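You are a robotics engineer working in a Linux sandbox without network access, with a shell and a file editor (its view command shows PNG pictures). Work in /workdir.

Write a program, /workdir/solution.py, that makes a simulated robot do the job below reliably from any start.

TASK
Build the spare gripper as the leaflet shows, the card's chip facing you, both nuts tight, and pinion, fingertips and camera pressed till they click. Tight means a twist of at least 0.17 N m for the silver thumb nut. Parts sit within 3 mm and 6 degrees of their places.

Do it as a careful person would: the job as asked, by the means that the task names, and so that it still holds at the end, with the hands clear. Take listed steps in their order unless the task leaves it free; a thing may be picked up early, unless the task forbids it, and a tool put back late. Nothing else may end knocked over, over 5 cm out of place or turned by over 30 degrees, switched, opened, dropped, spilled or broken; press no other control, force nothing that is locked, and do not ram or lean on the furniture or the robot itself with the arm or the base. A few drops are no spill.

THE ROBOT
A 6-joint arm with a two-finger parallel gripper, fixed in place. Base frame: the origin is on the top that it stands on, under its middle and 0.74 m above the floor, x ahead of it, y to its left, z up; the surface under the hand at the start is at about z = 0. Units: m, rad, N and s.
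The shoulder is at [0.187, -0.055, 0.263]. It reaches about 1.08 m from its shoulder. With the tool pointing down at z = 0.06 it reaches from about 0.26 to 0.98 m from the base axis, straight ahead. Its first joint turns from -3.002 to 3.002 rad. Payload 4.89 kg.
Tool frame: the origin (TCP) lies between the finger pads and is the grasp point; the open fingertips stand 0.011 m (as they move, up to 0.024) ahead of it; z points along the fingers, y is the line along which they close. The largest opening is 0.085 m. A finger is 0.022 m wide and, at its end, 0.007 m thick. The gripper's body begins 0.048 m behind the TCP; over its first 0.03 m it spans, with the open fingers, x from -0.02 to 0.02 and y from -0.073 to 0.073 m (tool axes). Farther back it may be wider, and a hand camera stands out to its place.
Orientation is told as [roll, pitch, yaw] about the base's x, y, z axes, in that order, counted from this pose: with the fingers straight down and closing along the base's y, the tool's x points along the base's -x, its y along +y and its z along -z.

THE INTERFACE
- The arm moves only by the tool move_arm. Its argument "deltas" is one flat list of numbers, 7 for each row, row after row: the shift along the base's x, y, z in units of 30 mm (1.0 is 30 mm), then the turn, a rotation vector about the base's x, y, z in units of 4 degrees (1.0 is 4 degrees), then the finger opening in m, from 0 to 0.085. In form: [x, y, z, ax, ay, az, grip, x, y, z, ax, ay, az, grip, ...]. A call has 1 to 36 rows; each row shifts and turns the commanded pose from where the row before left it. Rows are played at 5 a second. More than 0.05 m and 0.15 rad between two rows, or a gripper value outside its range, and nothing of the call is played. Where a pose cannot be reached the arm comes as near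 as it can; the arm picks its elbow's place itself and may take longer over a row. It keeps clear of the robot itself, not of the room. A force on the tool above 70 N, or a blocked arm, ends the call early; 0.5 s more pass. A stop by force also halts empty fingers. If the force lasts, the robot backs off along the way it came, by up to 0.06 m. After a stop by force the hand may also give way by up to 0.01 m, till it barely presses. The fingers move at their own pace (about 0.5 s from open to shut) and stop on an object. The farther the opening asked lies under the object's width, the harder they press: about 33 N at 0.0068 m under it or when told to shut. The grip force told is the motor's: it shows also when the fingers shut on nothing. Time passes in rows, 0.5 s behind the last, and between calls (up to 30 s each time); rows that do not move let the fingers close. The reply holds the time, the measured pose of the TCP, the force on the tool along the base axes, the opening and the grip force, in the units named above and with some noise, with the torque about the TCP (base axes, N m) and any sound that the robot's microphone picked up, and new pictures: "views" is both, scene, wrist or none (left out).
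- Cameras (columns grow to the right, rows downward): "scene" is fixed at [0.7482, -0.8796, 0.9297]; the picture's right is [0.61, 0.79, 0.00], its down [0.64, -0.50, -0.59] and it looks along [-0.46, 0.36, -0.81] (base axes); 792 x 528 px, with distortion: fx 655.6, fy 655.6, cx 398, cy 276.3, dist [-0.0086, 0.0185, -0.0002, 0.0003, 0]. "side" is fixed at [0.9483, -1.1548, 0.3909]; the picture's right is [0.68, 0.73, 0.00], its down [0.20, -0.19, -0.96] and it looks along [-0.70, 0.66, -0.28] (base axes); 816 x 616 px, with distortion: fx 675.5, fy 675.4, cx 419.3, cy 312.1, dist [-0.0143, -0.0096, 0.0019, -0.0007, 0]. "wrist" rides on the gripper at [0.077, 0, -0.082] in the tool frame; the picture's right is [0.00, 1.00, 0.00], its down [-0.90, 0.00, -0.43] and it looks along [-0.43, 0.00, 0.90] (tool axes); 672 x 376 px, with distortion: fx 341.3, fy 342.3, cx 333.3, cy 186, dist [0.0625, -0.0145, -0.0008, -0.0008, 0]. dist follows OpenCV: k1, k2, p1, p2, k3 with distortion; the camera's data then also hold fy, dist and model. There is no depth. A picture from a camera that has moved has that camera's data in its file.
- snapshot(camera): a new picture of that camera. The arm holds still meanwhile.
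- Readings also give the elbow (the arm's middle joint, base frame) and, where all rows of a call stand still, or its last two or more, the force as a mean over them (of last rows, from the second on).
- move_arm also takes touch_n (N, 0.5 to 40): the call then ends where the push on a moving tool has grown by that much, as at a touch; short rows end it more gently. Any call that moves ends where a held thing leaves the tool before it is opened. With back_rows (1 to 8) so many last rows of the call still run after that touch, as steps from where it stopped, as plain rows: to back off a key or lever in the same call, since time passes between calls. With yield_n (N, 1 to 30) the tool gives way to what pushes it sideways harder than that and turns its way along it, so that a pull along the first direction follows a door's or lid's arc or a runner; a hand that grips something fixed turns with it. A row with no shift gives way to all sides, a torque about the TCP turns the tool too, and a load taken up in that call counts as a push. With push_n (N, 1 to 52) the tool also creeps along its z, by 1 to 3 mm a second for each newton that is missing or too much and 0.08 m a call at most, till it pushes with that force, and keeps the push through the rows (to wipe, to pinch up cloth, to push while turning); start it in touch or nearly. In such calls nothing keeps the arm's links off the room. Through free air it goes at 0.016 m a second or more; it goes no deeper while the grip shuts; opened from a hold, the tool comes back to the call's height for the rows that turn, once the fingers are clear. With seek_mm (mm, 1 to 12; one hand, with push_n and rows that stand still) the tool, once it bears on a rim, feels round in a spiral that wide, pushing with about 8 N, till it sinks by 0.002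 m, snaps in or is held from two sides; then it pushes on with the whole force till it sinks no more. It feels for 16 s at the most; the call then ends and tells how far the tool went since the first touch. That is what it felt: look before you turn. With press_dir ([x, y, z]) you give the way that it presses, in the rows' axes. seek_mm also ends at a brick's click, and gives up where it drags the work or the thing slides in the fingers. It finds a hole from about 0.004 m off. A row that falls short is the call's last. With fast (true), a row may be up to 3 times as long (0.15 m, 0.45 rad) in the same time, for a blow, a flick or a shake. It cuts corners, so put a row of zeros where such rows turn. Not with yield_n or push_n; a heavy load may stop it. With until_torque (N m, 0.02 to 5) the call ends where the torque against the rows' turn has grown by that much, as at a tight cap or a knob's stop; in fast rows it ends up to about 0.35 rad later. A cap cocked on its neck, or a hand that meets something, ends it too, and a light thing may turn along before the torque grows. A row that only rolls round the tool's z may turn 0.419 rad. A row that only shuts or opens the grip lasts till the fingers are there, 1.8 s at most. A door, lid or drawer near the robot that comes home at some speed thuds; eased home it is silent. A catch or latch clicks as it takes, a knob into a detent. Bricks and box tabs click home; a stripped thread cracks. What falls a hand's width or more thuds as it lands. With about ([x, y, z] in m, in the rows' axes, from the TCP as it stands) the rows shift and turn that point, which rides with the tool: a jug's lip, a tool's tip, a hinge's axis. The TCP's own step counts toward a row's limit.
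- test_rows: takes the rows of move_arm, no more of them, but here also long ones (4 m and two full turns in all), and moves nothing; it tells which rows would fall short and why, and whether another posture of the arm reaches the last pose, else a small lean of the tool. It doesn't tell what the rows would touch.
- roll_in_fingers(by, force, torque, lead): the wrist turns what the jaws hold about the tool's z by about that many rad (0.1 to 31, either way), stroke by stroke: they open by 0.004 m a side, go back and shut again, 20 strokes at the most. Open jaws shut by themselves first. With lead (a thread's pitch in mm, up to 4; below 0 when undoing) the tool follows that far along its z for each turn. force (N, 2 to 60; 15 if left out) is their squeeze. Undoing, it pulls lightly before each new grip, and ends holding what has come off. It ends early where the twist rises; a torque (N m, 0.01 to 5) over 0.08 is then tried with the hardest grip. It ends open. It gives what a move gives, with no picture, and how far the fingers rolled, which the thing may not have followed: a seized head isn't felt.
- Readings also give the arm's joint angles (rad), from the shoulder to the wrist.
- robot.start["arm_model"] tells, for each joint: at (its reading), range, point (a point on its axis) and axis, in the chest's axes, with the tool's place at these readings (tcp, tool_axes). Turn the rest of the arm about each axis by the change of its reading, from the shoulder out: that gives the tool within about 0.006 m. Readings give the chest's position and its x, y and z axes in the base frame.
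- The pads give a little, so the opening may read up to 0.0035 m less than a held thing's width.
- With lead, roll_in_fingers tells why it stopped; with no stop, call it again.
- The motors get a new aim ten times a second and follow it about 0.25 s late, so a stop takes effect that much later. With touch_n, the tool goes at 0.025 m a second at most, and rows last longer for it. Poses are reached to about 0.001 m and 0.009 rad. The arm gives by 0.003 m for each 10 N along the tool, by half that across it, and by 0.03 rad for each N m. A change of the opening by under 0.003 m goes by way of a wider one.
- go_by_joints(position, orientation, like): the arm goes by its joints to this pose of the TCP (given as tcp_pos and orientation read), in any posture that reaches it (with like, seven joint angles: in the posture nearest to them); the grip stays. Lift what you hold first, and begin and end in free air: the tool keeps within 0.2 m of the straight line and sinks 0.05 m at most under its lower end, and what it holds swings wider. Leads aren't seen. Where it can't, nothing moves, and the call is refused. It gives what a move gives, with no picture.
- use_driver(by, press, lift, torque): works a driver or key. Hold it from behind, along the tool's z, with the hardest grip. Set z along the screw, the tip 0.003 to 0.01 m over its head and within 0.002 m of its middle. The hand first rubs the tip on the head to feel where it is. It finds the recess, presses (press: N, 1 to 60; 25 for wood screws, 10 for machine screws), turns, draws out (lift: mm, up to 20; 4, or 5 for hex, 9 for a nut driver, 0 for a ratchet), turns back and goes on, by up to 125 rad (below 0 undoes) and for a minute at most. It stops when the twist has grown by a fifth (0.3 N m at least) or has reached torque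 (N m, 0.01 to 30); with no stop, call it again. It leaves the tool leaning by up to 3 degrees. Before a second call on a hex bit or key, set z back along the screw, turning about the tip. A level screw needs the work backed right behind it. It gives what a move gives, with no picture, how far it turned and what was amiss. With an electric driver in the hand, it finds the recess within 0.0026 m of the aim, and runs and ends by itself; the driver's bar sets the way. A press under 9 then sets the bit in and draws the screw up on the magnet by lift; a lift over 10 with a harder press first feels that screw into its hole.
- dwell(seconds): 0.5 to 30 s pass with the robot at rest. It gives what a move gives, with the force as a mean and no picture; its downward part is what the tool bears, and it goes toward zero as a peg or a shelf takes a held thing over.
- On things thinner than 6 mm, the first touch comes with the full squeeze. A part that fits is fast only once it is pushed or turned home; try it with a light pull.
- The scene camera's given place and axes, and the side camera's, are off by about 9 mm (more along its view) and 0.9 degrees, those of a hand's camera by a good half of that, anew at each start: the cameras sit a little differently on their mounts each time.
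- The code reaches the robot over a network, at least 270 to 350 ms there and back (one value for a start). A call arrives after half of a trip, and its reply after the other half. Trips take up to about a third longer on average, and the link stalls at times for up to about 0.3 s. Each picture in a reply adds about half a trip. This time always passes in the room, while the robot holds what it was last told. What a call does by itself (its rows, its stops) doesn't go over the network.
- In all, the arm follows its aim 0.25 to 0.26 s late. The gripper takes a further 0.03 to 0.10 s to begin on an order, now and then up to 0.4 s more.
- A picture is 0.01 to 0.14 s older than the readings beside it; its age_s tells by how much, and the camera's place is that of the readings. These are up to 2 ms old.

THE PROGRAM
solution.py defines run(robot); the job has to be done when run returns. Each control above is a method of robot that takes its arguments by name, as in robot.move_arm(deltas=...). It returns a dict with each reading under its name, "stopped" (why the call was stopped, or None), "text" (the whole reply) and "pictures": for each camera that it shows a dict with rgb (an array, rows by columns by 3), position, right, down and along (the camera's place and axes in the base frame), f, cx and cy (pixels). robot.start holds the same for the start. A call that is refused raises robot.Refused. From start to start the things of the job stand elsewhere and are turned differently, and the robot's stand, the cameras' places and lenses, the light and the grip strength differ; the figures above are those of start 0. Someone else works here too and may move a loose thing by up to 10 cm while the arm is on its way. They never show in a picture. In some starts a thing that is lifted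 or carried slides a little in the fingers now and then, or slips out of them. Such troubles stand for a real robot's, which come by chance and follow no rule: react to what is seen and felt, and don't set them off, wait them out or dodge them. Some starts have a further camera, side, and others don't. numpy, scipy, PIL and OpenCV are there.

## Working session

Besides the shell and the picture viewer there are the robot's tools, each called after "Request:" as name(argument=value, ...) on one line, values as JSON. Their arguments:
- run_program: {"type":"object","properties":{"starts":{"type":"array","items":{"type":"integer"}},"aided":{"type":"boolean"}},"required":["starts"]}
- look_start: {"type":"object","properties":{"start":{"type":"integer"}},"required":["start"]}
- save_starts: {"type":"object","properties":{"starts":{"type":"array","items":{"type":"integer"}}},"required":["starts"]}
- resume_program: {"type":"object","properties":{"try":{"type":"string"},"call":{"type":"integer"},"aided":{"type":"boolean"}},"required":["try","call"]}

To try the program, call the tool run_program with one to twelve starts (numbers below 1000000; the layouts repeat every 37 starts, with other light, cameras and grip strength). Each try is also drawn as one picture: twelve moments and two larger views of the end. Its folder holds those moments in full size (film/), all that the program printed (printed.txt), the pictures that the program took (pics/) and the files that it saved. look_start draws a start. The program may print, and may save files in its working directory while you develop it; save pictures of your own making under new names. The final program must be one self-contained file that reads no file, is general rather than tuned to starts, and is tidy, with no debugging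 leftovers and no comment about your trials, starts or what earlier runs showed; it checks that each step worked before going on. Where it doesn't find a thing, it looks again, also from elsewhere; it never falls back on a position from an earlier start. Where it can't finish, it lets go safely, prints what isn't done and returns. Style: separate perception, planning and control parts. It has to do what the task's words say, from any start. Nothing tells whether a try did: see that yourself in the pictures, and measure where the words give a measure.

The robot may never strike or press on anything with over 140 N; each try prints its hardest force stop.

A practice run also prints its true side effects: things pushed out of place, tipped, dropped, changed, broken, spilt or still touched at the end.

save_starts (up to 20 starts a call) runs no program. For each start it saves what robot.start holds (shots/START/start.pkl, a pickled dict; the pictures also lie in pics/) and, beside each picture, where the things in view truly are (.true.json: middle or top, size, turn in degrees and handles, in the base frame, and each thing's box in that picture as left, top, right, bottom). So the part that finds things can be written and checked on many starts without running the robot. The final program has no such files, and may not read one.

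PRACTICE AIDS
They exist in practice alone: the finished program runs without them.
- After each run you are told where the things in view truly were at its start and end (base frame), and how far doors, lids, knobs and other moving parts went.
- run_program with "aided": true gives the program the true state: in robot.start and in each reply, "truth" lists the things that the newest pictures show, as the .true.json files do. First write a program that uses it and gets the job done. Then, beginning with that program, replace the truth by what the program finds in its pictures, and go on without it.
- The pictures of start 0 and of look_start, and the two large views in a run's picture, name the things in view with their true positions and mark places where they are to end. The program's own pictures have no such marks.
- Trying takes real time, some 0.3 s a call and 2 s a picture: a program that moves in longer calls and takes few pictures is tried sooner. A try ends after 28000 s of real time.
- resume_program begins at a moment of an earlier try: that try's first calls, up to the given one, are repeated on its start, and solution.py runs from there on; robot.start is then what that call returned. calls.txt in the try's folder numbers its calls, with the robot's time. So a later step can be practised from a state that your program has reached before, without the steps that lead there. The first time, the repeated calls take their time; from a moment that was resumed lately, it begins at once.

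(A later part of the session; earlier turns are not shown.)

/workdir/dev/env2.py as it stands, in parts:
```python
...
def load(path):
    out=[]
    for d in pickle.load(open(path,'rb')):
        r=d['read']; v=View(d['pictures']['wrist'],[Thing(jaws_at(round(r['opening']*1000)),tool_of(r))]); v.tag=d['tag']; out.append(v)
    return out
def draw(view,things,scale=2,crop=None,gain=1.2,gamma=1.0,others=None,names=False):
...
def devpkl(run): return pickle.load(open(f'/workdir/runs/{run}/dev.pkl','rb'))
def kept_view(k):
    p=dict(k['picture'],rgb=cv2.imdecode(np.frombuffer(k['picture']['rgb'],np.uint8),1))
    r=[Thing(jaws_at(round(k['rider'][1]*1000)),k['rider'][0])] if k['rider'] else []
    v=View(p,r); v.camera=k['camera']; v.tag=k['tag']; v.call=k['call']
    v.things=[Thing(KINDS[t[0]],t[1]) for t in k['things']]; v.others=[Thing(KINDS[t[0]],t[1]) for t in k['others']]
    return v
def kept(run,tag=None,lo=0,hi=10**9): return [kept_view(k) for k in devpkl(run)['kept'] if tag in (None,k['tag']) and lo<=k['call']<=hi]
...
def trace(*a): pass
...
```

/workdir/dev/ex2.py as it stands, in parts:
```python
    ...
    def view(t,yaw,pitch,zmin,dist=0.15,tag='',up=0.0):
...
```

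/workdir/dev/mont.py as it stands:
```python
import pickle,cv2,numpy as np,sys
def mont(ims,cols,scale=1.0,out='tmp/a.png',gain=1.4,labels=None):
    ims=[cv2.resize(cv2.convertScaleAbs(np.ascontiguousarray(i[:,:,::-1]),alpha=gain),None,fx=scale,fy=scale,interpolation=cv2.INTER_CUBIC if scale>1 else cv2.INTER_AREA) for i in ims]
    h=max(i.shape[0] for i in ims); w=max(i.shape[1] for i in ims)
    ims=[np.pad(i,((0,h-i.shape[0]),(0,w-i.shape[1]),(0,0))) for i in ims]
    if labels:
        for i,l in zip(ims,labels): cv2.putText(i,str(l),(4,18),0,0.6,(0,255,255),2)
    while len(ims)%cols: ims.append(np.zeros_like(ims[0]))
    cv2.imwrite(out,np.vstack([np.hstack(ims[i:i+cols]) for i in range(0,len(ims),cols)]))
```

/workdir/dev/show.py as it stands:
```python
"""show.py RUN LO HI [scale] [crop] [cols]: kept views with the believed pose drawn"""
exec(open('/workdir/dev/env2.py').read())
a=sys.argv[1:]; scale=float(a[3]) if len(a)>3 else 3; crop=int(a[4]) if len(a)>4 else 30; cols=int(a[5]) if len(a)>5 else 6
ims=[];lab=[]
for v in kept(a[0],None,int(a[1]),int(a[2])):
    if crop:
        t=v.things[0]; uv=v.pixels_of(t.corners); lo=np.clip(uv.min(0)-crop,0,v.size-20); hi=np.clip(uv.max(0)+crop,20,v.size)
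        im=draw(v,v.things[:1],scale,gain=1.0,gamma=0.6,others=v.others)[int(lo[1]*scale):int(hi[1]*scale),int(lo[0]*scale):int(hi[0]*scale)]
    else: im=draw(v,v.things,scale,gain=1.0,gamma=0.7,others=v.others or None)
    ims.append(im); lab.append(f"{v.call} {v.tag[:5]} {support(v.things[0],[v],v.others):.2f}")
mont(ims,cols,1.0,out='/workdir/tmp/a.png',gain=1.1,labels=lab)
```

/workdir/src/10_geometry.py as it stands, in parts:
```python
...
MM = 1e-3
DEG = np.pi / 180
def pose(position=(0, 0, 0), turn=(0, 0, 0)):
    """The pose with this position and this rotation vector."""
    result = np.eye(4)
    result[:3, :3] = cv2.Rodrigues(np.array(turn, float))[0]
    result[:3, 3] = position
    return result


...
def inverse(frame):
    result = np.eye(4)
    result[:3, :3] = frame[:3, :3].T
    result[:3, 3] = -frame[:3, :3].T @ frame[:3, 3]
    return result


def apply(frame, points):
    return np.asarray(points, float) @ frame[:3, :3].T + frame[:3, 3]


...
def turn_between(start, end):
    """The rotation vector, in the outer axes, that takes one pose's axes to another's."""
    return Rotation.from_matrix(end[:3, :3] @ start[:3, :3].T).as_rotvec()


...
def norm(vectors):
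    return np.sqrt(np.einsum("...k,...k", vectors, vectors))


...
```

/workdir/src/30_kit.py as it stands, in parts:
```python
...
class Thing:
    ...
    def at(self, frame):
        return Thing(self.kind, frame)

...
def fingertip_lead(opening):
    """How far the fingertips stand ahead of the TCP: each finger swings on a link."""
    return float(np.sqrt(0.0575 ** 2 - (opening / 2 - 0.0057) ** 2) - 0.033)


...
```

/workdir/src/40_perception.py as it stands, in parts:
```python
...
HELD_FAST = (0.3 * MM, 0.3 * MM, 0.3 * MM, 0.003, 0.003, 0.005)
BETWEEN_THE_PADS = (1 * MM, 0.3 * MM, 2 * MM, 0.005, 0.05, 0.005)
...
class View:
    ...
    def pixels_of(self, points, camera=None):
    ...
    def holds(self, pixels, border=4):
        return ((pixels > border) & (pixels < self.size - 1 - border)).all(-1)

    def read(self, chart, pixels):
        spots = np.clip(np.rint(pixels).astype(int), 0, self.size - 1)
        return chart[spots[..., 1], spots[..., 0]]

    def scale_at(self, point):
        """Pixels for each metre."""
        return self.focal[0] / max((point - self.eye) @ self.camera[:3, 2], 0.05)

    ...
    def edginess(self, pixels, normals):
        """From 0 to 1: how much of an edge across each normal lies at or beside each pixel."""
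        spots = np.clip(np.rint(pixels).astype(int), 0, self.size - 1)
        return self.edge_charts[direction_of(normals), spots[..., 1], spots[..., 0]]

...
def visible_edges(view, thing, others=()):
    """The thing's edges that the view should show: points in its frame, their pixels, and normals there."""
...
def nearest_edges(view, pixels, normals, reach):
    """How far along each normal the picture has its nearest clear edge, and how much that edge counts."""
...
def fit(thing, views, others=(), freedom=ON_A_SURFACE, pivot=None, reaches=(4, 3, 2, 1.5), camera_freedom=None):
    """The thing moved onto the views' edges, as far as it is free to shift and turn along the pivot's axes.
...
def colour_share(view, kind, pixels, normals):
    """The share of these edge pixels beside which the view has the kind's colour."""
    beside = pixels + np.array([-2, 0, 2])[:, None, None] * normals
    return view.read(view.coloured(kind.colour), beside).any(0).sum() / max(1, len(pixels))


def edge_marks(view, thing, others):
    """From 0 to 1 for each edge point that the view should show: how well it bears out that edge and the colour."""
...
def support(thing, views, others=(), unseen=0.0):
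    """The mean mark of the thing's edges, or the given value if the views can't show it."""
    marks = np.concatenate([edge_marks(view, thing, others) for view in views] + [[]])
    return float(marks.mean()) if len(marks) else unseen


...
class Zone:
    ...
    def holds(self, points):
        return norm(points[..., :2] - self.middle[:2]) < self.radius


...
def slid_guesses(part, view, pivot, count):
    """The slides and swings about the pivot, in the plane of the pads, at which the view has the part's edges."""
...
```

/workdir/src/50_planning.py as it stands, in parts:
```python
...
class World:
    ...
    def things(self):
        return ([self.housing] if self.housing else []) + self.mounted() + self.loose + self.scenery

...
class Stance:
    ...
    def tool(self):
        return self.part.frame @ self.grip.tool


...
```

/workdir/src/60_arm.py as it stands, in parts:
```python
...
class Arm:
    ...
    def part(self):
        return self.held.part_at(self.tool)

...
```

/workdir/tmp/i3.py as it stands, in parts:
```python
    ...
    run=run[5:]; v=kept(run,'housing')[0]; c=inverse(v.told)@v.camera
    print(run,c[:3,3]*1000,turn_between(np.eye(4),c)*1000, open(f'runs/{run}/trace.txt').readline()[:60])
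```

View /workdir/tmp/a.png

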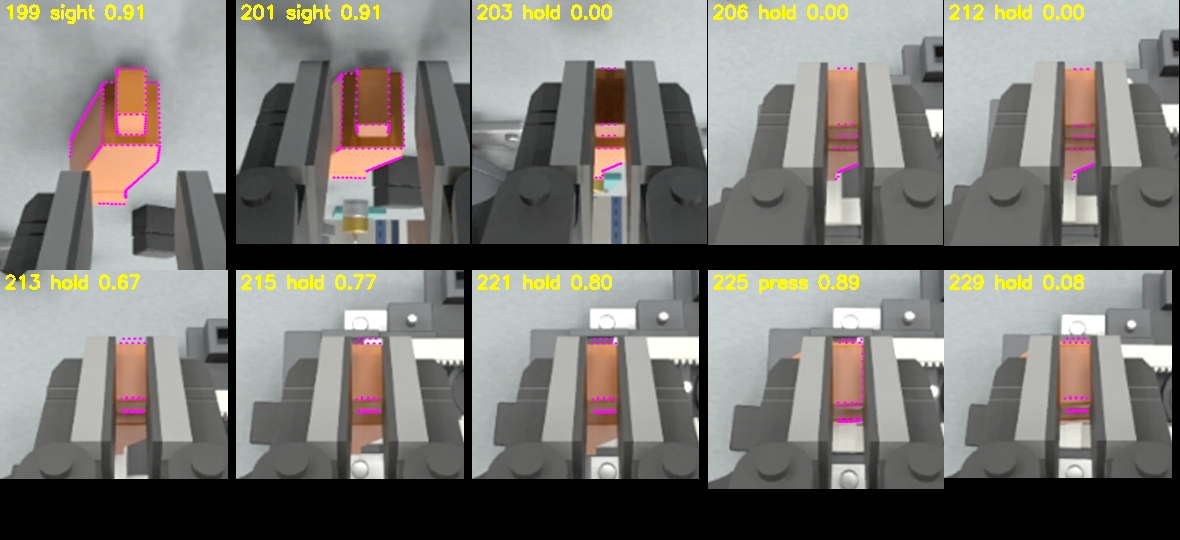

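```bash
cd /workdir && export OMP_NUM_THREADS=1 OPENBLAS_NUM_THREADS=1 && cat > tmp/k9.py <<'E'
exec(open('dev/env2.py').read())
run,lo,hi=sys.argv[1],int(sys.argv[2]),int(sys.argv[3]); p=np.array(eval(sys.argv[4]))*MM; R=int(sys.argv[5]) if len(sys.argv)>5 else 70
ims=[];lab=[];seen=set()
for v in kept(run,None,lo,hi):
    uv=v.pixels_of(p[None])[0]
    if v.call in seen or not v.holds(uv,10): continue
    seen.add(v.call); im=draw(v,v.others,3,gain=1.0,gamma=0.7); a=np.maximum((uv-R)*3,0).astype(int); ims.append(im[a[1]:a[1]+R*6,a[0]:a[0]+R*6]); lab.append(f"{v.call} {v.tag}")
mont(ims[:10],5,1.0,out='/workdir/tmp/a.png',gain=1.1,labels=lab)
E
python3 tmp/k9.py 025_start28 160 222 "(274,-253,12)" 65
```

```text
(no output)
```

View /workdir/tmp/a.png

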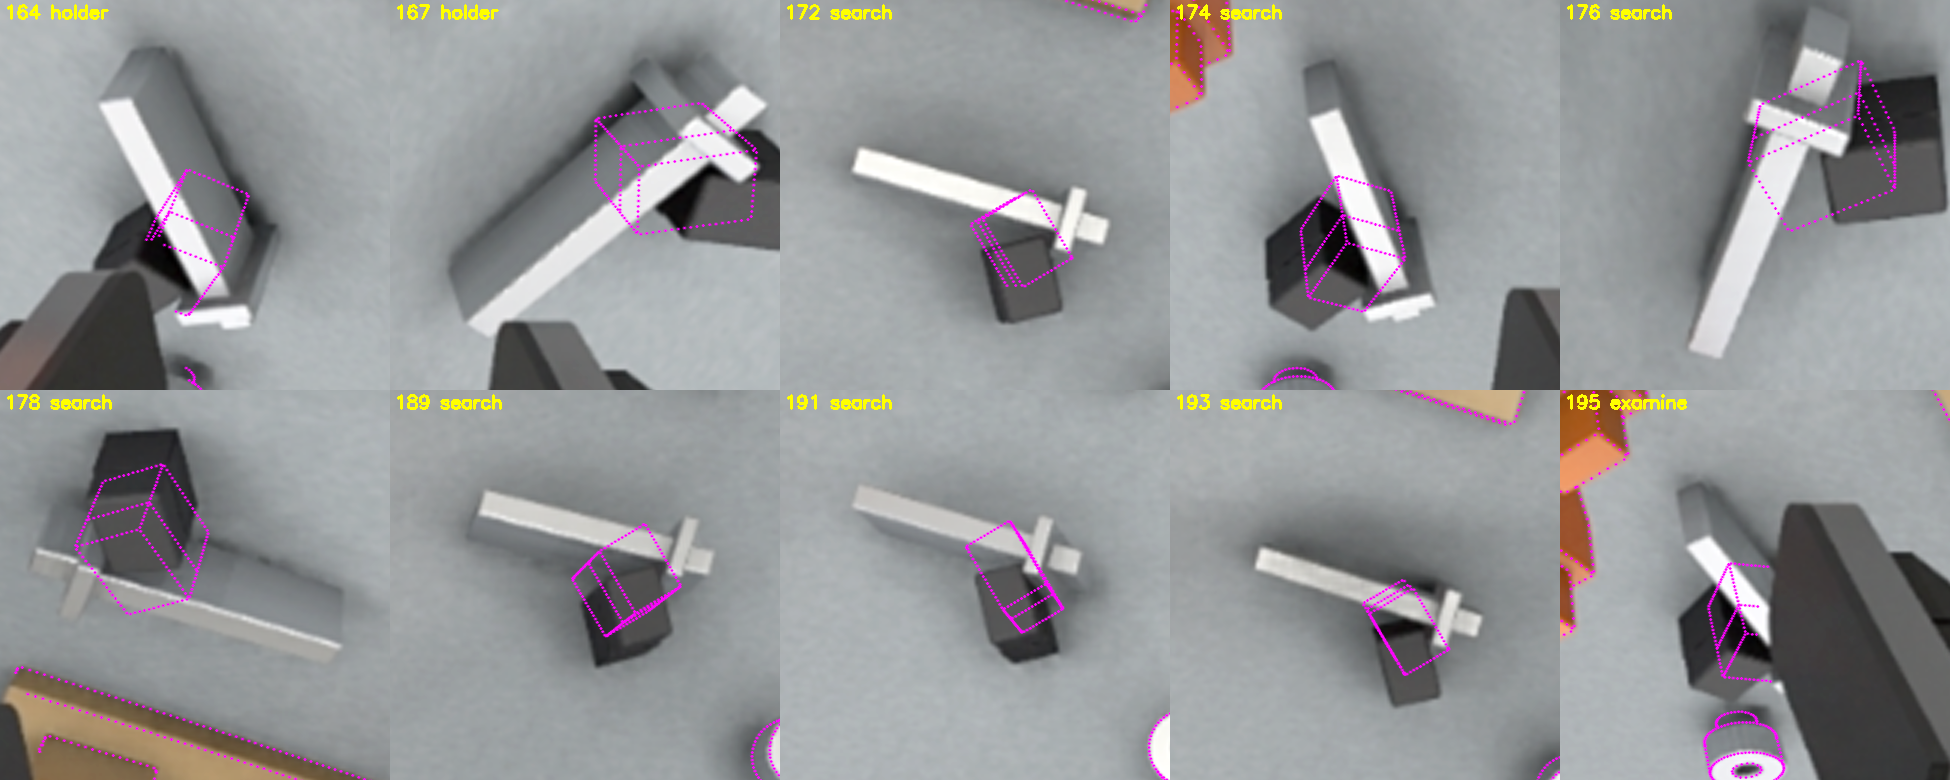

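```bash
cd /workdir && export OMP_NUM_THREADS=1 OPENBLAS_NUM_THREADS=1 && cat > tmp/k10.py <<'E'
exec(open('dev/env2.py').read())
ims=[];lab=[]
for run,p in (('025_start21',(275,-283,2)),('025_start27',(435,-475,2)),('025_start28',(443,-380,2)),('025_start31',(418,-463,2))):
    D=devpkl(run); p=np.array(p)*MM; R=40
    for k in D['kept'][-4:]:
        v=kept_view(k); uv=v.pixels_of(p[None])[0]
        if not v.holds(uv,10): continue
        im=draw(v,[],5,gain=1.0,gamma=0.7); a=np.maximum((uv-R)*5,0).astype(int); ims.append(im[a[1]:a[1]+R*10,a[0]:a[0]+R*10]); lab.append(f"{run[-2:]} {v.call} {v.tag}")
mont(ims[:10],5,1.0,out='/workdir/tmp/a.png',gain=1.1,labels=lab)
E
python3 tmp/k10.py; for s in 27 30 31; do echo == $s; cut -c1-150 runs/025_start$s/trace.txt | grep -v "survey\|housing\| sight\|closed\|touch\|push \|since the first\|  seek\|slide\|File\|\^\|^    [a-z_]\|screw\|wrist\|DROP\|put goal" ; done
```

```text
== 27
  32 left spacer pick [435.5 -774.1 5.7] w 13.70 yaw -75.00 lean 0.00 0.71 0.50
  54   placed [0.57 0.03 -0.37] 0.80 1 False
  55 right spacer pick [428.6 -652.6 5.7] w 13.70 yaw -75.03 lean 0.00 0.71 0.50
  79   placed [0.36 0.19 -1.1] 0.79 1 False
  80 back roller pick [302.7 -864.7 4.2] w 15.60 yaw -89.98 lean 0.00 0.73 0.50
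  92 LOST [205.8 -837.4 44.8]
 104   examine roller [152.2 -722.1 7.7] [-1.0 0.00 0.00] []
 113   examine roller [204.4 -903.9 4.1] [-0.00 0.00 1.0] [[[204.3 -904.2 4.2] [-0.00 0.00 1.0] 0.74]]
 114 back roller pick [204.3 -904.2 4.2] w 15.60 yaw -90.00 lean 10.00 0.53 0.50
 133   placed [0.07 0.30 -0.54] 0.72 1 False
 134 left end stop pick [432.2 -214.4 6.6] w 13.85 yaw -44.98 lean 0.00 1.10 0.50
 144 LOST [428.6 -264.5 46.2]
 157   examine end stop [394.9 -268.2 6.6] [-0.00 -0.00 1.0] [[[395.0 -268.4 6.6] [-0.00 0.00 1.0] 0.88]]
 158 left end stop pick [395.0 -268.4 6.6] w 13.85 yaw -59.88 lean 0.00 1.10 0.37
 181   placed [0.27 -0.15 -0.55] 0.91 1 False
 182 cover pick [345.4 -740.0 3.8] w 55.70 yaw -120.18 lean 0.00 0.67 0.49
 192 LOST [325.0 -692.9 69.1]
 205   examine cover [320.5 -712.9 3.8] [0.00 -0.00 1.0] [[[320.5 -712.9 3.8] [-0.00 0.00 1.0] 0.84]]
 206 cover pick [320.5 -712.9 3.8] w 55.70 yaw -89.99 lean 0.00 0.67 0.20
 230   placed [0.53 0.80 0.14] 0.93 1 False
 231 left nut pick [460.1 -376.6 8.4] w 23.90 yaw -60.03 lean 0.00 1.10 0.50
 241 LOST [342.5 -280.3 45.7]
 254   examine thumb nut [355.7 -313.3 8.4] [-0.00 -0.00 -1.0] [[[355.5 -313.7 8.4] [0.00 0.00 -1.0] 0.49]]
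 255 left nut pick [383.2 -248.1 8.4] w 23.90 yaw -59.94 lean 0.00 1.10 0.50
 287      > fingers rolled: 18.5 strokes: 7
 288      > fingers rolled: 18.85 strokes: 7
 290   placed [-0.07 0.55 1.1] 0.78 1 True
 291 card pick [170.0 -382.7 30.8] w 35.80 yaw -5.10 lean 0.50 1.10 0.45
 302 LOST [419.5 -480.4 55.0]
 313   in holder card 0.00
 317 Traceback (most recent call last):
ValueError: max() iterable argument is empty

 317 real time 1032.81 cpu 179.59 rss 458
== 30
  32 left rack pick [248.3 -717.2 15.3] w 11.60 yaw -7.93 lean 0.00 1.10 0.46
  43 LOST [284.7 -719.5 57.6]
  54   examine rack [252.9 -717.8 15.3] [0.00 0.00 1.00] [[[252.9 -718.0 15.3] [0.00 -0.00 1.0] 0.76]]
  55 left rack pick [99.9 -757.2 15.3] w 11.60 yaw -161.49 lean 0.00 1.10 0.47
  62   SLID [4.0 0.00 0.91] [-9.1 0.00 0.00] 0.95
  75   slid home 0.12 [-0.20 0.30 -0.70]
  77   placed [0.60 -0.86 0.82] 0.88 1 False
  78 right rack pick [252.9 -718.0 15.3] w 11.60 yaw 177.65 lean 0.00 1.10 0.44
  94   slid home -0.05 [0.25 0.24 0.20]
  96   placed [-0.18 -0.03 0.85] 0.81 1 False
  97 left finger pick [313.0 -202.3 36.3] w 19.50 yaw -83.90 lean 0.00 1.10 0.50
 108 LOST [294.3 -207.8 72.8]
 120   examine finger [295.9 -227.6 8.2] [0.95 -0.00 -0.31] [[[295.9 -227.4 8.2] [0.95 0.00 -0.31] 0.73]]
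 121 left finger pick [346.9 -384.5 36.3] w 19.50 yaw -122.84 lean 0.00 1.10 0.48
 143   slid home -0.49 [-0.30 -1.1 -0.30]
 145   placed [0.58 -0.10 1.1] 0.72 1 False
 146 right finger pick [295.9 -227.4 8.2] w 19.50 yaw -85.46 lean 1.92 1.09 0.50
 157 LOST [387.8 -212.7 65.6]
 171   examine finger [371.6 -160.3 8.2] [0.95 -0.00 -0.31] [[[371.7 -160.2 8.2] [0.95 -0.00 -0.31] 0.73]]
 172 right finger pick [371.7 -160.2 8.2] w 19.50 yaw -73.48 lean 48.08 0.80 0.39
 181   put BENCH [0.00 0.00 1.0] yaw -150.00 lean 60.18 0.41
 183   SLID [1.5 0.00 2.6] [0.00 3.6 -0.00] 0.84
 184   put BENCH [0.95 0.00 -0.31] yaw -60.00 lean 44.29 0.50
 191 LOST [430.0 -490.5 14.2]
 204   examine finger [430.5 -491.4 8.2] [0.95 -0.00 -0.31] [[[430.5 -491.4 8.2] [0.95 -0.00 -0.31] 0.74]]
 205 right finger pick [430.5 -491.4 8.2] w 19.50 yaw -60.24 lean 58.08 1.00 0.50
 214   put BENCH [0.00 0.00 1.0] yaw -90.00 lean 50.10 0.50
 221 LOST [430.0 -490.5 42.3]
 234   examine finger [430.1 -490.7 36.3] [-0.00 0.00 1.0] [[[430.0 -490.9 36.3] [-0.00 -0.00 1.0] 0.82]]
 235 right finger pick [430.0 -490.9 36.3] w 19.50 yaw 89.37 lean 0.00 1.10 0.35
 260   slid home -0.08 [0.00 -0.10 3.1]
 262   placed [0.32 -0.13 1.9] 0.73 1 False
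 263 left fingertip pick [263.7 -294.5 11.6] w 15.70 yaw -37.22 lean 0.00 1.10 0.49
 265 LOST [263.8 -294.5 11.6]
 278   examine fingertip [266.1 -227.3 11.6] [0.00 0.00 1.0] [[[265.9 -227.3 11.6] [-0.00 -0.00 1.0] 0.67]]
 279 left fingertip pick [265.9 -227.3 11.6] w 15.70 yaw -36.19 lean 0.00 1.10 0.49
 295 LOST [327.8 -252.6 51.4]
 309   examine fingertip [364.3 -201.8 10.9] [0.00 -1.00 -0.00] [[[363.8 -201.3 11.0] [0.00 -1.0 0.00] 0.65]]
 310 left fingertip pick [316.7 -320.2 11.6] w 15.70 yaw -25.15 lean 0.00 1.10 0.49
 324      > heard: snap
 328   slid home -0.11 [-0.22 -0.16 0.97]
 330   placed [0.66 -0.80 0.51] 0.83 1 True
 331 right fingertip pick [363.8 -201.3 11.0] w 15.70 yaw -53.84 lean 50.00 1.00 0.50
 341 LOST [292.0 -230.9 50.8]
 354   examine fingertip [273.6 -203.3 11.6] [-0.00 0.00 1.0] [[[272.7 -201.9 10.9] [0.00 -1.0 -0.00] 0.70]]
 355 right fingertip pick [272.7 -201.9 10.9] w 15.70 yaw -71.44 lean 0.00 1.05 0.50
 363   put BENCH [-0.00 1.0 0.00] yaw -60.00 lean 0.23 0.50
 369 LOST [430.0 -490.5 17.0]
 382   examine fingertip [430.6 -490.7 11.0] [0.00 -1.0 -0.00] [[[430.7 -491.4 11.0] [-0.00 -1.0 -0.00] 0.71]]
 383 right fingertip pick [430.7 -491.4 11.0] w 15.70 yaw -60.86 lean 40.00 1.10 0.50
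 392   SLID [-5.7 0.00 5.1] [9.6 -0.00 0.00] 0.99
 401   SLID [-4.5 0.00 2.9] [10.3 -0.00 -0.00] 0.98
 417   SLID [8.5 0.00 -5.7] [-10.3 0.00 0.00] 0.85
 418   put BENCH [0.00 0.00 1.0] yaw -60.00 lean 40.69 0.50
 419   SLID [-1.3 0.00 -3.6] [10.4 -0.00 -0.00] 0.85
 420   put BENCH [0.00 0.00 1.0] yaw -60.00 lean 30.29 0.50
 426 LOST [430.0 -490.5 17.6]
 439   examine fingertip [432.9 -496.9 11.6] [0.00 0.00 1.0] [[[432.5 -496.9 11.6] [0.00 0.00 1.0] 0.72]]
 440 right fingertip pick [432.5 -496.9 11.6] w 15.70 yaw -59.30 lean 0.00 1.10 0.50
 459      > heard: snap
 463   slid home -0.14 [0.00 -0.10 1.1]
 465   placed [-0.13 -0.73 0.31] 0.85 1 True
 465 real time 1285.16 cpu 258.72 rss 457
== 31
  32 left spacer pick [361.9 -843.8 5.7] w 13.70 yaw -75.07 lean 0.00 0.71 0.50
  53   placed [0.38 0.16 -1.3] 0.79 1 False
  54 right spacer pick [316.0 -862.6 5.7] w 13.70 yaw -75.07 lean 0.00 0.71 0.50
  70   placed [-0.22 -0.08 1.0] 0.86 1 False
  71 back roller pick [248.5 -830.1 4.1] w 15.60 yaw -90.00 lean 0.00 0.73 0.50
  81 LOST [425.9 -754.5 50.0]
  94   examine roller [344.2 -782.9 7.7] [-1.00 -0.00 -0.00] []
 105   examine roller [418.4 -789.5 7.7] [-1.00 0.00 -0.00] [[[418.4 -789.4 7.7] [-1.0 0.00 0.00] 0.68]]
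 106 back roller pick [222.1 -912.6 4.2] w 15.60 yaw -89.97 lean 10.00 0.53 0.50
 129   placed [0.33 0.38 -0.56] 0.72 1 False
 130 left end stop pick [473.1 -153.9 6.6] w 13.85 yaw -45.00 lean 0.00 1.10 0.50
 140 LOST [374.8 -63.3 47.3]
 153   examine end stop [432.7 -118.1 6.6] [-0.00 -0.00 1.0] [[[432.7 -118.0 6.6] [-0.00 0.00 1.0] 0.83]]
 154 left end stop pick [432.7 -118.0 6.6] w 13.85 yaw -44.93 lean 0.00 1.10 0.50
 179   placed [-0.29 -0.19 -0.28] 0.90 1 False
 180 cover pick [331.3 -734.8 3.8] w 55.70 yaw -76.04 lean 0.00 0.67 0.50
 194 LOST [353.2 -792.2 63.1]
 207   examine cover [357.7 -800.9 3.8] [0.00 -0.00 1.0] [[[357.8 -801.2 3.8] [0.00 -0.00 1.0] 0.91]]
 208 cover pick [357.8 -801.2 3.8] w 55.70 yaw -67.15 lean 0.00 0.67 0.41
 232   placed [-0.25 0.10 0.32] 0.94 1 False
 233 left nut pick [428.8 -325.2 8.4] w 23.90 yaw -59.82 lean 0.00 1.10 0.50
 243 LOST [440.0 -331.6 56.1]
 256   examine thumb nut [433.2 -304.7 8.4] [0.00 0.00 -1.0] [[[433.1 -304.7 8.4] [-0.00 0.00 -1.0] 0.53]]
 257 left nut pick [382.4 -252.1 8.4] w 23.90 yaw -59.96 lean 0.00 1.10 0.50
 283      > fingers rolled: 21.293 strokes: 8
 284      > fingers rolled: 15.708 strokes: 6
 286   placed [-0.19 0.50 1.2] 0.79 1 True
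 287 card pick [151.1 -407.8 30.9] w 35.80 yaw 179.64 lean 0.96 1.10 0.46
 298 LOST [402.9 -469.1 50.1]
 310   in holder card 0.00
 312 Traceback (most recent call last):
ValueError: max() iterable argument is empty

 312 real time 1037.18 cpu 178.45 rss 459
```

View /workdir/tmp/a.png

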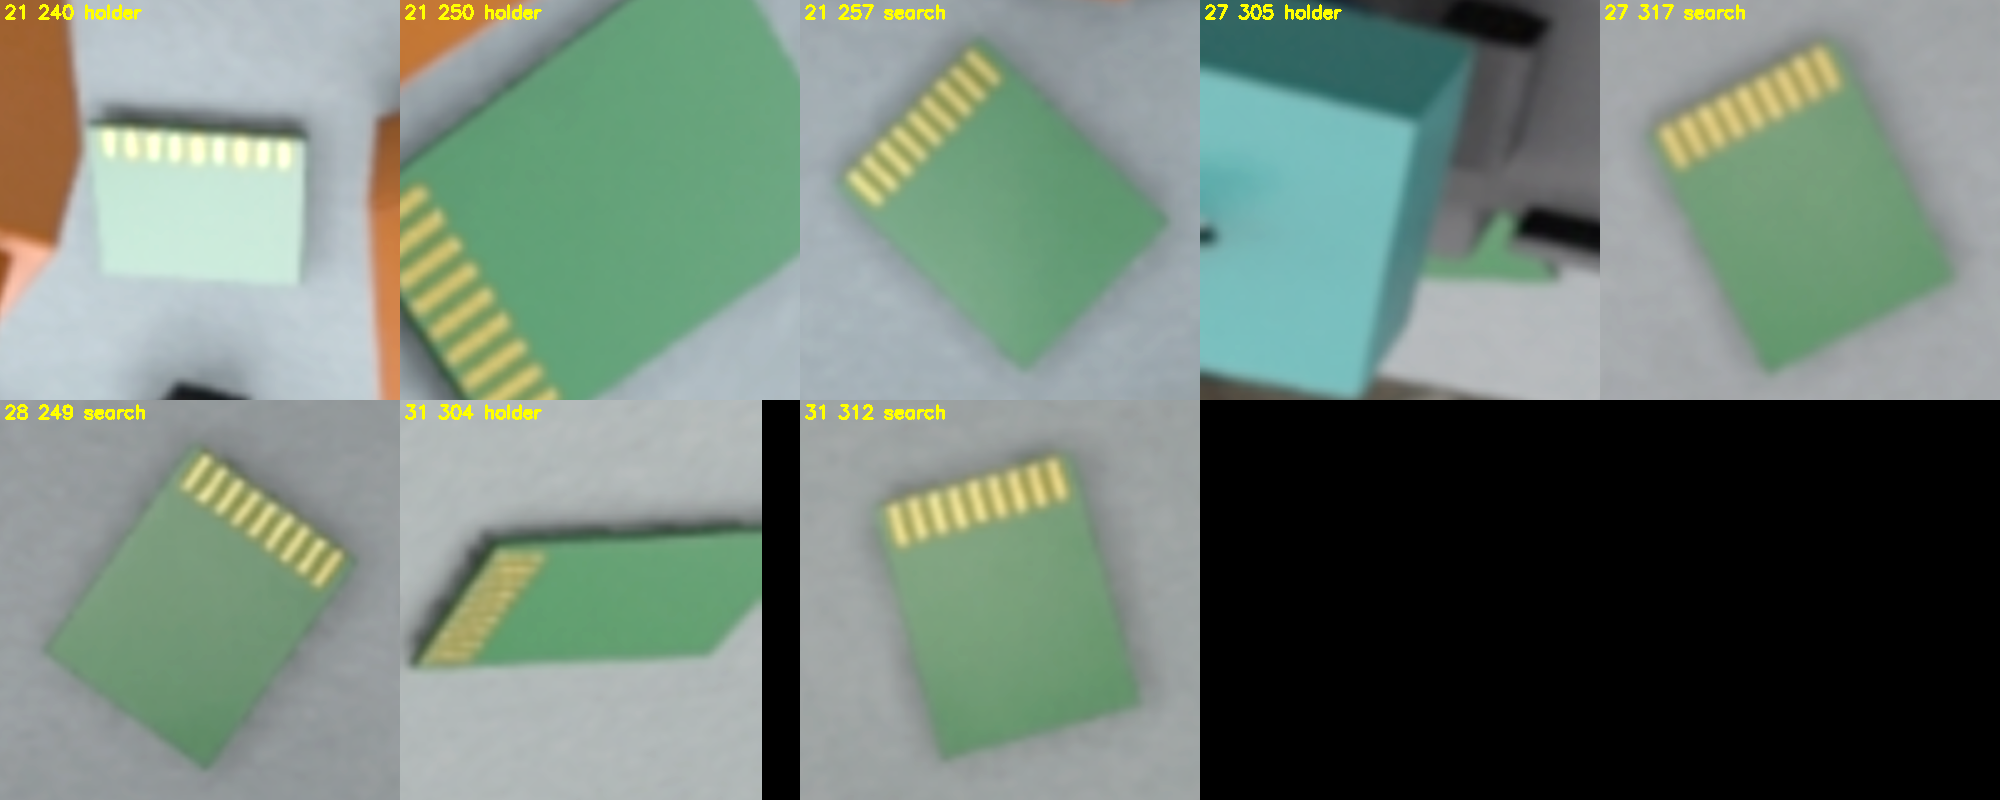

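```bash
cd /workdir && export OMP_NUM_THREADS=1 OPENBLAS_NUM_THREADS=1 && awk '$1>=383 && $1<=426' runs/025_start30/trace.txt | cut -c1-160 ; python3 dev/show.py 025_start30 383 426 2.5 22 7
```

```text
 383 right fingertip pick [430.7 -491.4 11.0] w 15.70 yaw -60.86 lean 40.00 1.10 0.50
 386   sight [0.00 0.00 0.00] None
 387   sight [0.19 -0.13 -0.00] 0.94
 390   sight [0.26 -0.44 -0.00] 0.92
 391   closed 16.20 [0.05 0.06 0.16]
 392   SLID [-5.7 0.00 5.1] [9.6 -0.00 0.00] 0.99
 393   put goal [-0.00 0.00 1.0] yaw -0.00 lean 40.64 0.48
 395   slide right [-0.94] -0.94
 401   SLID [-4.5 0.00 2.9] [10.3 -0.00 -0.00] 0.98
 403   put goal [-0.00 0.00 1.0] yaw -0.00 lean 30.34 0.48
 404   slide right [0.16] -0.79
 410   touch 8.06 [-0.40 -0.90 1.2] False
 411   push 7.63 [-0.29 0.04 6.7] False
 412      > the tool went since the first touch: [0.0004, -0.0026, -0.0002]
 412   seek 7.66 [-0.10 -0.07 7.9] False None
 413   by sight 13.33 0.47 0.47
 417   SLID [8.5 0.00 -5.7] [-10.3 0.00 0.00] 0.85
 418   put BENCH [0.00 0.00 1.0] yaw -60.00 lean 40.69 0.50
 419   SLID [-1.3 0.00 -3.6] [10.4 -0.00 -0.00] 0.85
 420   put BENCH [0.00 0.00 1.0] yaw -60.00 lean 30.29 0.50
 426 LOST [430.0 -490.5 17.6]
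```

View /workdir/tmp/a.png

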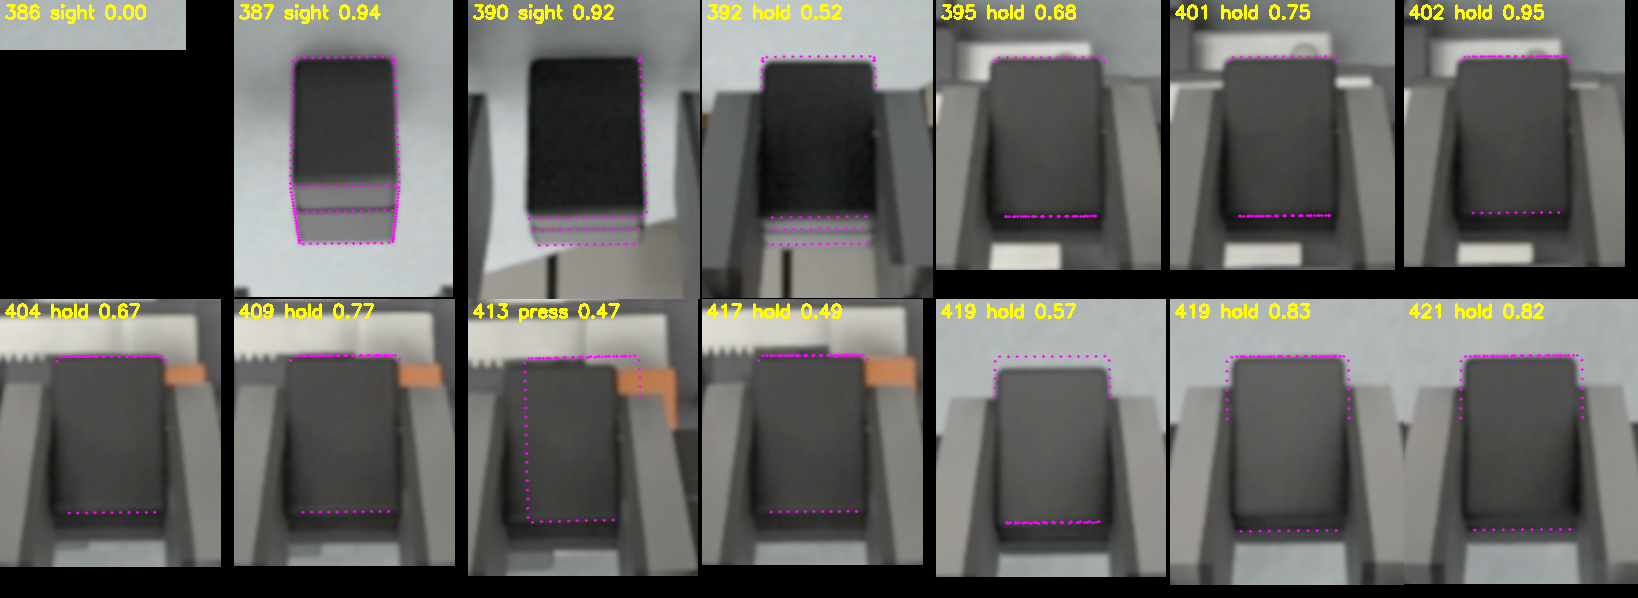

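```bash
cd /workdir && export OMP_NUM_THREADS=1 OPENBLAS_NUM_THREADS=1 && cat tmp/h6.py; cat > tmp/l1.py <<'E'
exec(open('dev/env2.py').read())
import os
def explained(view,thing):
    pts,px,n=visible_edges(view,thing)
    if len(px)==0: return 0,0,0
    off,w=nearest_edges(view,px,n,3.0); sc=view.scale_at(thing.middle)
    m=np.exp(-0.5*(off/max(0.8,0.45*MM*sc))**2)*(view.edginess(px,n)>0.1)*(w>0)
    wt=1/np.maximum(0,1-cdist(px,px)/(thing.kind.shape.spacing*sc)).sum(1)*thing.kind.shape.spacing/MM
    return (m*wt).sum(),wt.sum(),colour_share(view,thing.kind,px,n)
out=[]
runs=[r for r in sorted(os.listdir('runs')) if r.startswith(('020','021','024','025')) and os.path.exists(f'runs/{r}/dev.pkl')]
for run in runs[int(sys.argv[1])::2]:
    D=devpkl(run); tr=open(f'runs/{run}/trace.txt').read(); slidcalls={int(l.split()[0]) for l in tr.split('\n') if 'SLID' in l}
    prev=None
    for k in D['kept']:
        if k['tag']!='hold' or k['call']==prev: continue
        prev=k['call']
        if k['call'] not in slidcalls and (k['call']*7)%3: continue
        v=kept_view(k); part=v.things[0]; tool=k['rider'][0]
        loc=apply(inverse(tool)@part.frame,part.kind.shape.surface_points); lead=fingertip_lead(k['rider'][1]); ins=loc[(abs(loc[:,0])<0.011)&(loc[:,2]<lead)&(abs(loc[:,1])>k['rider'][1]/2-0.003)]
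        pivot=tool@pose((ins.mean(0) if len(ins) else np.array([0,0,lead-0.005]))*(1,0,1))
        stayed=fit(part,[v],freedom=HELD_FAST,pivot=pivot,reaches=(3,2,1.5))
        c=[fit(part.at(m@inverse(pivot)@part.frame),[v],(),BETWEEN_THE_PADS,m,(3,2,1.5)) for m in [pivot]+slid_guesses(part,v,pivot,8)]
        def rec(t): return (*explained(v,t),support(t,[v]),(edge_marks(v,t,())-0.4).sum(),norm(v.pixels_of(t.corners)-v.pixels_of(part.corners)).max(),norm((t.frame-part.frame)[:2,3])/MM,norm(t.middle-part.middle)/MM,norm(turn_between(t.frame,part.frame))/DEG)
        out.append(dict(run=run,call=k['call'],kind=part.kind.name,fired=k['call'] in slidcalls,stayed=rec(stayed),c=[rec(t) for t in c],frames=[t.frame for t in c]))
pickle.dump(out,open(f'tmp/l1_{sys.argv[1]}.pkl','wb')); print(len(out))
E
(timeout 570 python3 tmp/l1.py 0 & timeout 570 python3 tmp/l1.py 1; wait)
```

```text
exec(open('/workdir/dev/env2.py').read())
# replay of the slide check on every kept hold view; the believed pose is that of the first hold view of each grip
for run in sys.argv[1:]:
    last=None; n=0; t0=time.time(); out=[]
    for v in kept(run):
        if v.tag=='sight': last=None
        if v.tag!='hold': continue
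        tool=v.riders[0].frame; part=v.things[0]
        if last is None: last=inverse(tool)@part.frame
        part=part.at(tool@last)
        tip=fingertip_lead(0.02); c=apply(inverse(tool),part.corners); pivot=tool@pose((0,0,(max(c[:,2].min(),tip-0.019)+tip)/2))
        s=find_slid(part,v,pivot); n+=1
        if s:
            d=inverse(pivot)@s.frame@inverse(part.frame)@pivot
            out.append(f"{v.call} {part.kind.name[:9]} {d[:3,3]*1000} {turn_between(np.eye(4),d)[1]/DEG:.0f}deg {support(fit(part,[v],freedom=HELD_FAST,pivot=pivot),[v]):.2f}>{support(s,[v]):.2f}")
    print(run,n,round((time.time()-t0)/n,2)); print('\n'.join(out))
113
122
```

```bash
cd /workdir && cat > tmp/l2.py <<'E'
import pickle,numpy as np
out=pickle.load(open('tmp/l1_0.pkl','rb'))+pickle.load(open('tmp/l1_1.pkl','rb'))
out.sort(key=lambda d:(d['run'],d['call']))
for d in out:
    s=d['stayed']; c=max(d['c'],key=lambda r:r[0]-0.4*r[1]); o=max(d['c'],key=lambda r:r[4])
    gain=c[0]/max(c[1],1e-9)-s[0]/max(s[1],1e-9)
    if d['fired'] or (gain>0.1 and c[5]>4):
        print(d['run'][1:3]+d['run'][9:],d['call'],d['kind'][:7],'F' if d['fired'] else '-',f"stay {s[0]:.0f}/{s[1]:.0f} c{s[2]:.2f} | new {c[0]:.0f}/{c[1]:.0f} c{c[2]:.2f} gain {gain:.2f} ratio {c[0]/max(s[0],1):.2f} way {c[5]:.1f} foot {c[6]:.1f} mid {c[7]:.1f} deg {c[8]:.0f} | old mid {o[7]:.1f} deg {o[8]:.0f}")
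E
python3 tmp/l2.py
```

```text
2011 238 rack F stay 176/425 c0.78 | new 396/433 c0.96 gain 0.50 ratio 2.25 way 28.5 foot 5.2 mid 7.8 deg 14 | old mid 7.4 deg 14
2011 433 finger F stay 78/115 c0.75 | new 111/120 c0.92 gain 0.25 ratio 1.42 way 6.2 foot 1.0 mid 4.9 deg 0 | old mid 5.5 deg 1
203 60 pinion - stay 29/83 c0.83 | new 56/86 c1.00 gain 0.30 ratio 1.91 way 4.3 foot 5.3 mid 8.1 deg 3 | old mid 9.3 deg 2
203 255 rack - stay 98/414 c0.30 | new 378/422 c0.42 gain 0.66 ratio 3.84 way 8.7 foot 0.5 mid 1.9 deg 3 | old mid 5.0 deg 2
203 294 thumb n F stay 50/98 c1.00 | new 92/101 c0.99 gain 0.40 ratio 1.83 way 7.2 foot 0.5 mid 3.1 deg 0 | old mid 4.2 deg 1
203 512 fingert F stay 11/55 c0.98 | new 67/82 c1.00 gain 0.62 ratio 6.08 way 40.6 foot 2.2 mid 18.1 deg 2 | old mid 18.1 deg 2
203 514 fingert F stay 31/68 c1.00 | new 67/83 c0.94 gain 0.35 ratio 2.18 way 51.4 foot 5.1 mid 16.3 deg 17 | old mid 16.3 deg 17
203 516 fingert - stay 42/75 c1.00 | new 62/84 c1.00 gain 0.17 ratio 1.46 way 44.4 foot 10.2 mid 15.2 deg 17 | old mid 15.2 deg 17
203 531 fingert - stay 46/72 c0.97 | new 72/82 c0.99 gain 0.25 ratio 1.57 way 45.0 foot 11.1 mid 12.4 deg 27 | old mid 12.4 deg 27
203 534 fingert - stay 46/72 c0.97 | new 71/82 c0.93 gain 0.23 ratio 1.55 way 45.6 foot 11.0 mid 12.4 deg 26 | old mid 12.4 deg 26
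206 75 pinion - stay 45/90 c0.76 | new 62/93 c1.00 gain 0.16 ratio 1.37 way 5.6 foot 6.2 mid 8.8 deg 2 | old mid 8.8 deg 2
206 235 rack F stay 205/386 c0.68 | new 379/402 c0.94 gain 0.41 ratio 1.84 way 18.6 foot 2.9 mid 3.4 deg 7 | old mid 3.4 deg 7
206 375 bracket - stay 99/165 c1.00 | new 146/166 c1.00 gain 0.28 ratio 1.48 way 7.1 foot 1.4 mid 2.3 deg 1 | old mid 2.3 deg 1
206 378 bracket - stay 112/165 c1.00 | new 146/165 c1.00 gain 0.21 ratio 1.30 way 7.5 foot 0.6 mid 2.6 deg 0 | old mid 2.6 deg 0
2114 215 rack F stay 111/316 c0.47 | new 278/325 c0.70 gain 0.50 ratio 2.50 way 17.4 foot 2.1 mid 4.1 deg 8 | old mid 4.1 deg 8
2114 244 rack F stay 321/415 c0.47 | new 399/429 c0.49 gain 0.16 ratio 1.24 way 12.9 foot 1.6 mid 3.9 deg 2 | old mid 3.9 deg 2
2114 360 bracket - stay 108/156 c0.75 | new 132/158 c0.76 gain 0.15 ratio 1.22 way 4.4 foot 1.4 mid 5.0 deg 1 | old mid 5.0 deg 1
2118 272 rack F stay 276/436 c0.56 | new 383/437 c0.53 gain 0.24 ratio 1.39 way 13.2 foot 3.2 mid 4.6 deg 3 | old mid 4.5 deg 3
2129 99 pinion F stay 40/84 c0.78 | new 58/88 c1.00 gain 0.19 ratio 1.46 way 8.1 foot 6.2 mid 8.1 deg 2 | old mid 8.1 deg 2
217 78 pinion - stay 40/84 c0.80 | new 52/86 c1.00 gain 0.13 ratio 1.31 way 6.3 foot 5.7 mid 7.9 deg 2 | old mid 7.9 deg 2
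217 84 pinion - stay 40/84 c1.00 | new 53/88 c1.00 gain 0.13 ratio 1.33 way 7.0 foot 8.0 mid 11.7 deg 1 | old mid 15.6 deg 26
2415 39 bracket - stay 69/114 c1.00 | new 99/105 c1.00 gain 0.34 ratio 1.44 way 4.1 foot 0.3 mid 4.6 deg 1 | old mid 4.4 deg 0
2415 41 bracket F stay 83/117 c1.00 | new 103/118 c1.00 gain 0.17 ratio 1.24 way 10.3 foot 5.1 mid 1.9 deg 5 | old mid 1.9 deg 5
2416 42 bracket F stay 104/156 c0.91 | new 127/161 c1.00 gain 0.13 ratio 1.22 way 5.1 foot 3.1 mid 3.0 deg 2 | old mid 3.0 deg 2
2416 44 bracket F stay 102/160 c0.92 | new 116/155 c1.00 gain 0.11 ratio 1.13 way 8.3 foot 5.0 mid 3.6 deg 3 | old mid 3.6 deg 3
2416 69 card - stay 85/114 c0.75 | new 108/123 c0.57 gain 0.14 ratio 1.28 way 13.3 foot 4.7 mid 5.2 deg 11 | old mid 1.2 deg 1
2417 43 bracket F stay 94/110 c1.00 | new 99/107 c1.00 gain 0.07 ratio 1.06 way 14.2 foot 7.2 mid 3.3 deg 6 | old mid 3.3 deg 6
2417 67 card F stay 66/108 c0.85 | new 97/124 c0.58 gain 0.18 ratio 1.48 way 15.9 foot 6.0 mid 5.7 deg 12 | old mid 5.7 deg 12
2417 69 card F stay 74/117 c0.63 | new 93/107 c0.83 gain 0.24 ratio 1.26 way 8.1 foot 2.5 mid 2.9 deg 7 | old mid 2.9 deg 7
2418 65 card F stay 119/170 c0.81 | new 134/173 c0.94 gain 0.07 ratio 1.12 way 4.9 foot 1.6 mid 3.3 deg 1 | old mid 4.6 deg 1
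2424 49 bracket F stay 121/148 c1.00 | new 134/147 c1.00 gain 0.09 ratio 1.11 way 4.3 foot 1.8 mid 2.1 deg 0 | old mid 2.1 deg 0
2521 102 motor - stay 43/130 c0.28 | new 71/134 c0.23 gain 0.20 ratio 1.66 way 5.8 foot 5.2 mid 5.1 deg 0 | old mid 3.6 deg 0
2521 203 bracket F stay 53/88 c1.00 | new 70/90 c1.00 gain 0.18 ratio 1.33 way 2.4 foot 3.3 mid 3.3 deg 0 | old mid 3.3 deg 0
2521 206 bracket F stay 63/111 c0.95 | new 81/90 c1.00 gain 0.33 ratio 1.29 way 13.1 foot 5.4 mid 3.8 deg 6 | old mid 3.8 deg 6
2525 212 finger F stay 30/34 c0.41 | new 29/34 c0.44 gain -0.04 ratio 0.96 way 1.1 foot 0.5 mid 0.5 deg 0 | old mid 10.7 deg 11
2525 361 fingert F stay 24/78 c0.82 | new 72/77 c1.00 gain 0.63 ratio 2.95 way 15.8 foot 7.3 mid 4.0 deg 19 | old mid 4.0 deg 19
2525 363 fingert F stay 53/77 c1.00 | new 74/77 c1.00 gain 0.27 ratio 1.39 way 2.1 foot 1.1 mid 0.8 deg 3 | old mid 9.3 deg 19
2527 126 roller - stay 44/57 c1.00 | new 49/55 c1.00 gain 0.11 ratio 1.10 way 4.0 foot 2.0 mid 3.3 deg 3 | old mid 3.3 deg 3
2528 141 pinion - stay 42/84 c1.00 | new 54/88 c1.00 gain 0.12 ratio 1.29 way 7.5 foot 7.7 mid 10.8 deg 2 | old mid 10.8 deg 2
2530 62 rack F stay 202/400 c0.62 | new 384/404 c0.95 gain 0.45 ratio 1.90 way 11.9 foot 2.6 mid 1.1 deg 9 | old mid 1.1 deg 9
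2530 183 finger F stay 54/150 c0.79 | new 132/159 c0.98 gain 0.47 ratio 2.47 way 14.9 foot 0.9 mid 4.3 deg 1 | old mid 4.1 deg 4
2530 392 fingert F stay 46/63 c0.79 | new 52/57 c0.96 gain 0.17 ratio 1.12 way 3.6 foot 3.0 mid 3.2 deg 4 | old mid 5.3 deg 10
2530 401 fingert F stay 27/32 c1.00 | new 50/66 c0.77 gain -0.09 ratio 1.86 way 20.4 foot 7.4 mid 4.4 deg 20 | old mid 3.0 deg 10
2530 417 fingert F stay 19/31 c0.96 | new 33/42 c0.86 gain 0.20 ratio 1.78 way 10.6 foot 2.8 mid 6.6 deg 11 | old mid 6.6 deg 11
2530 419 fingert F stay 21/41 c0.74 | new 51/58 c0.98 gain 0.37 ratio 2.42 way 13.8 foot 4.9 mid 3.6 deg 11 | old mid 5.0 deg 10
```

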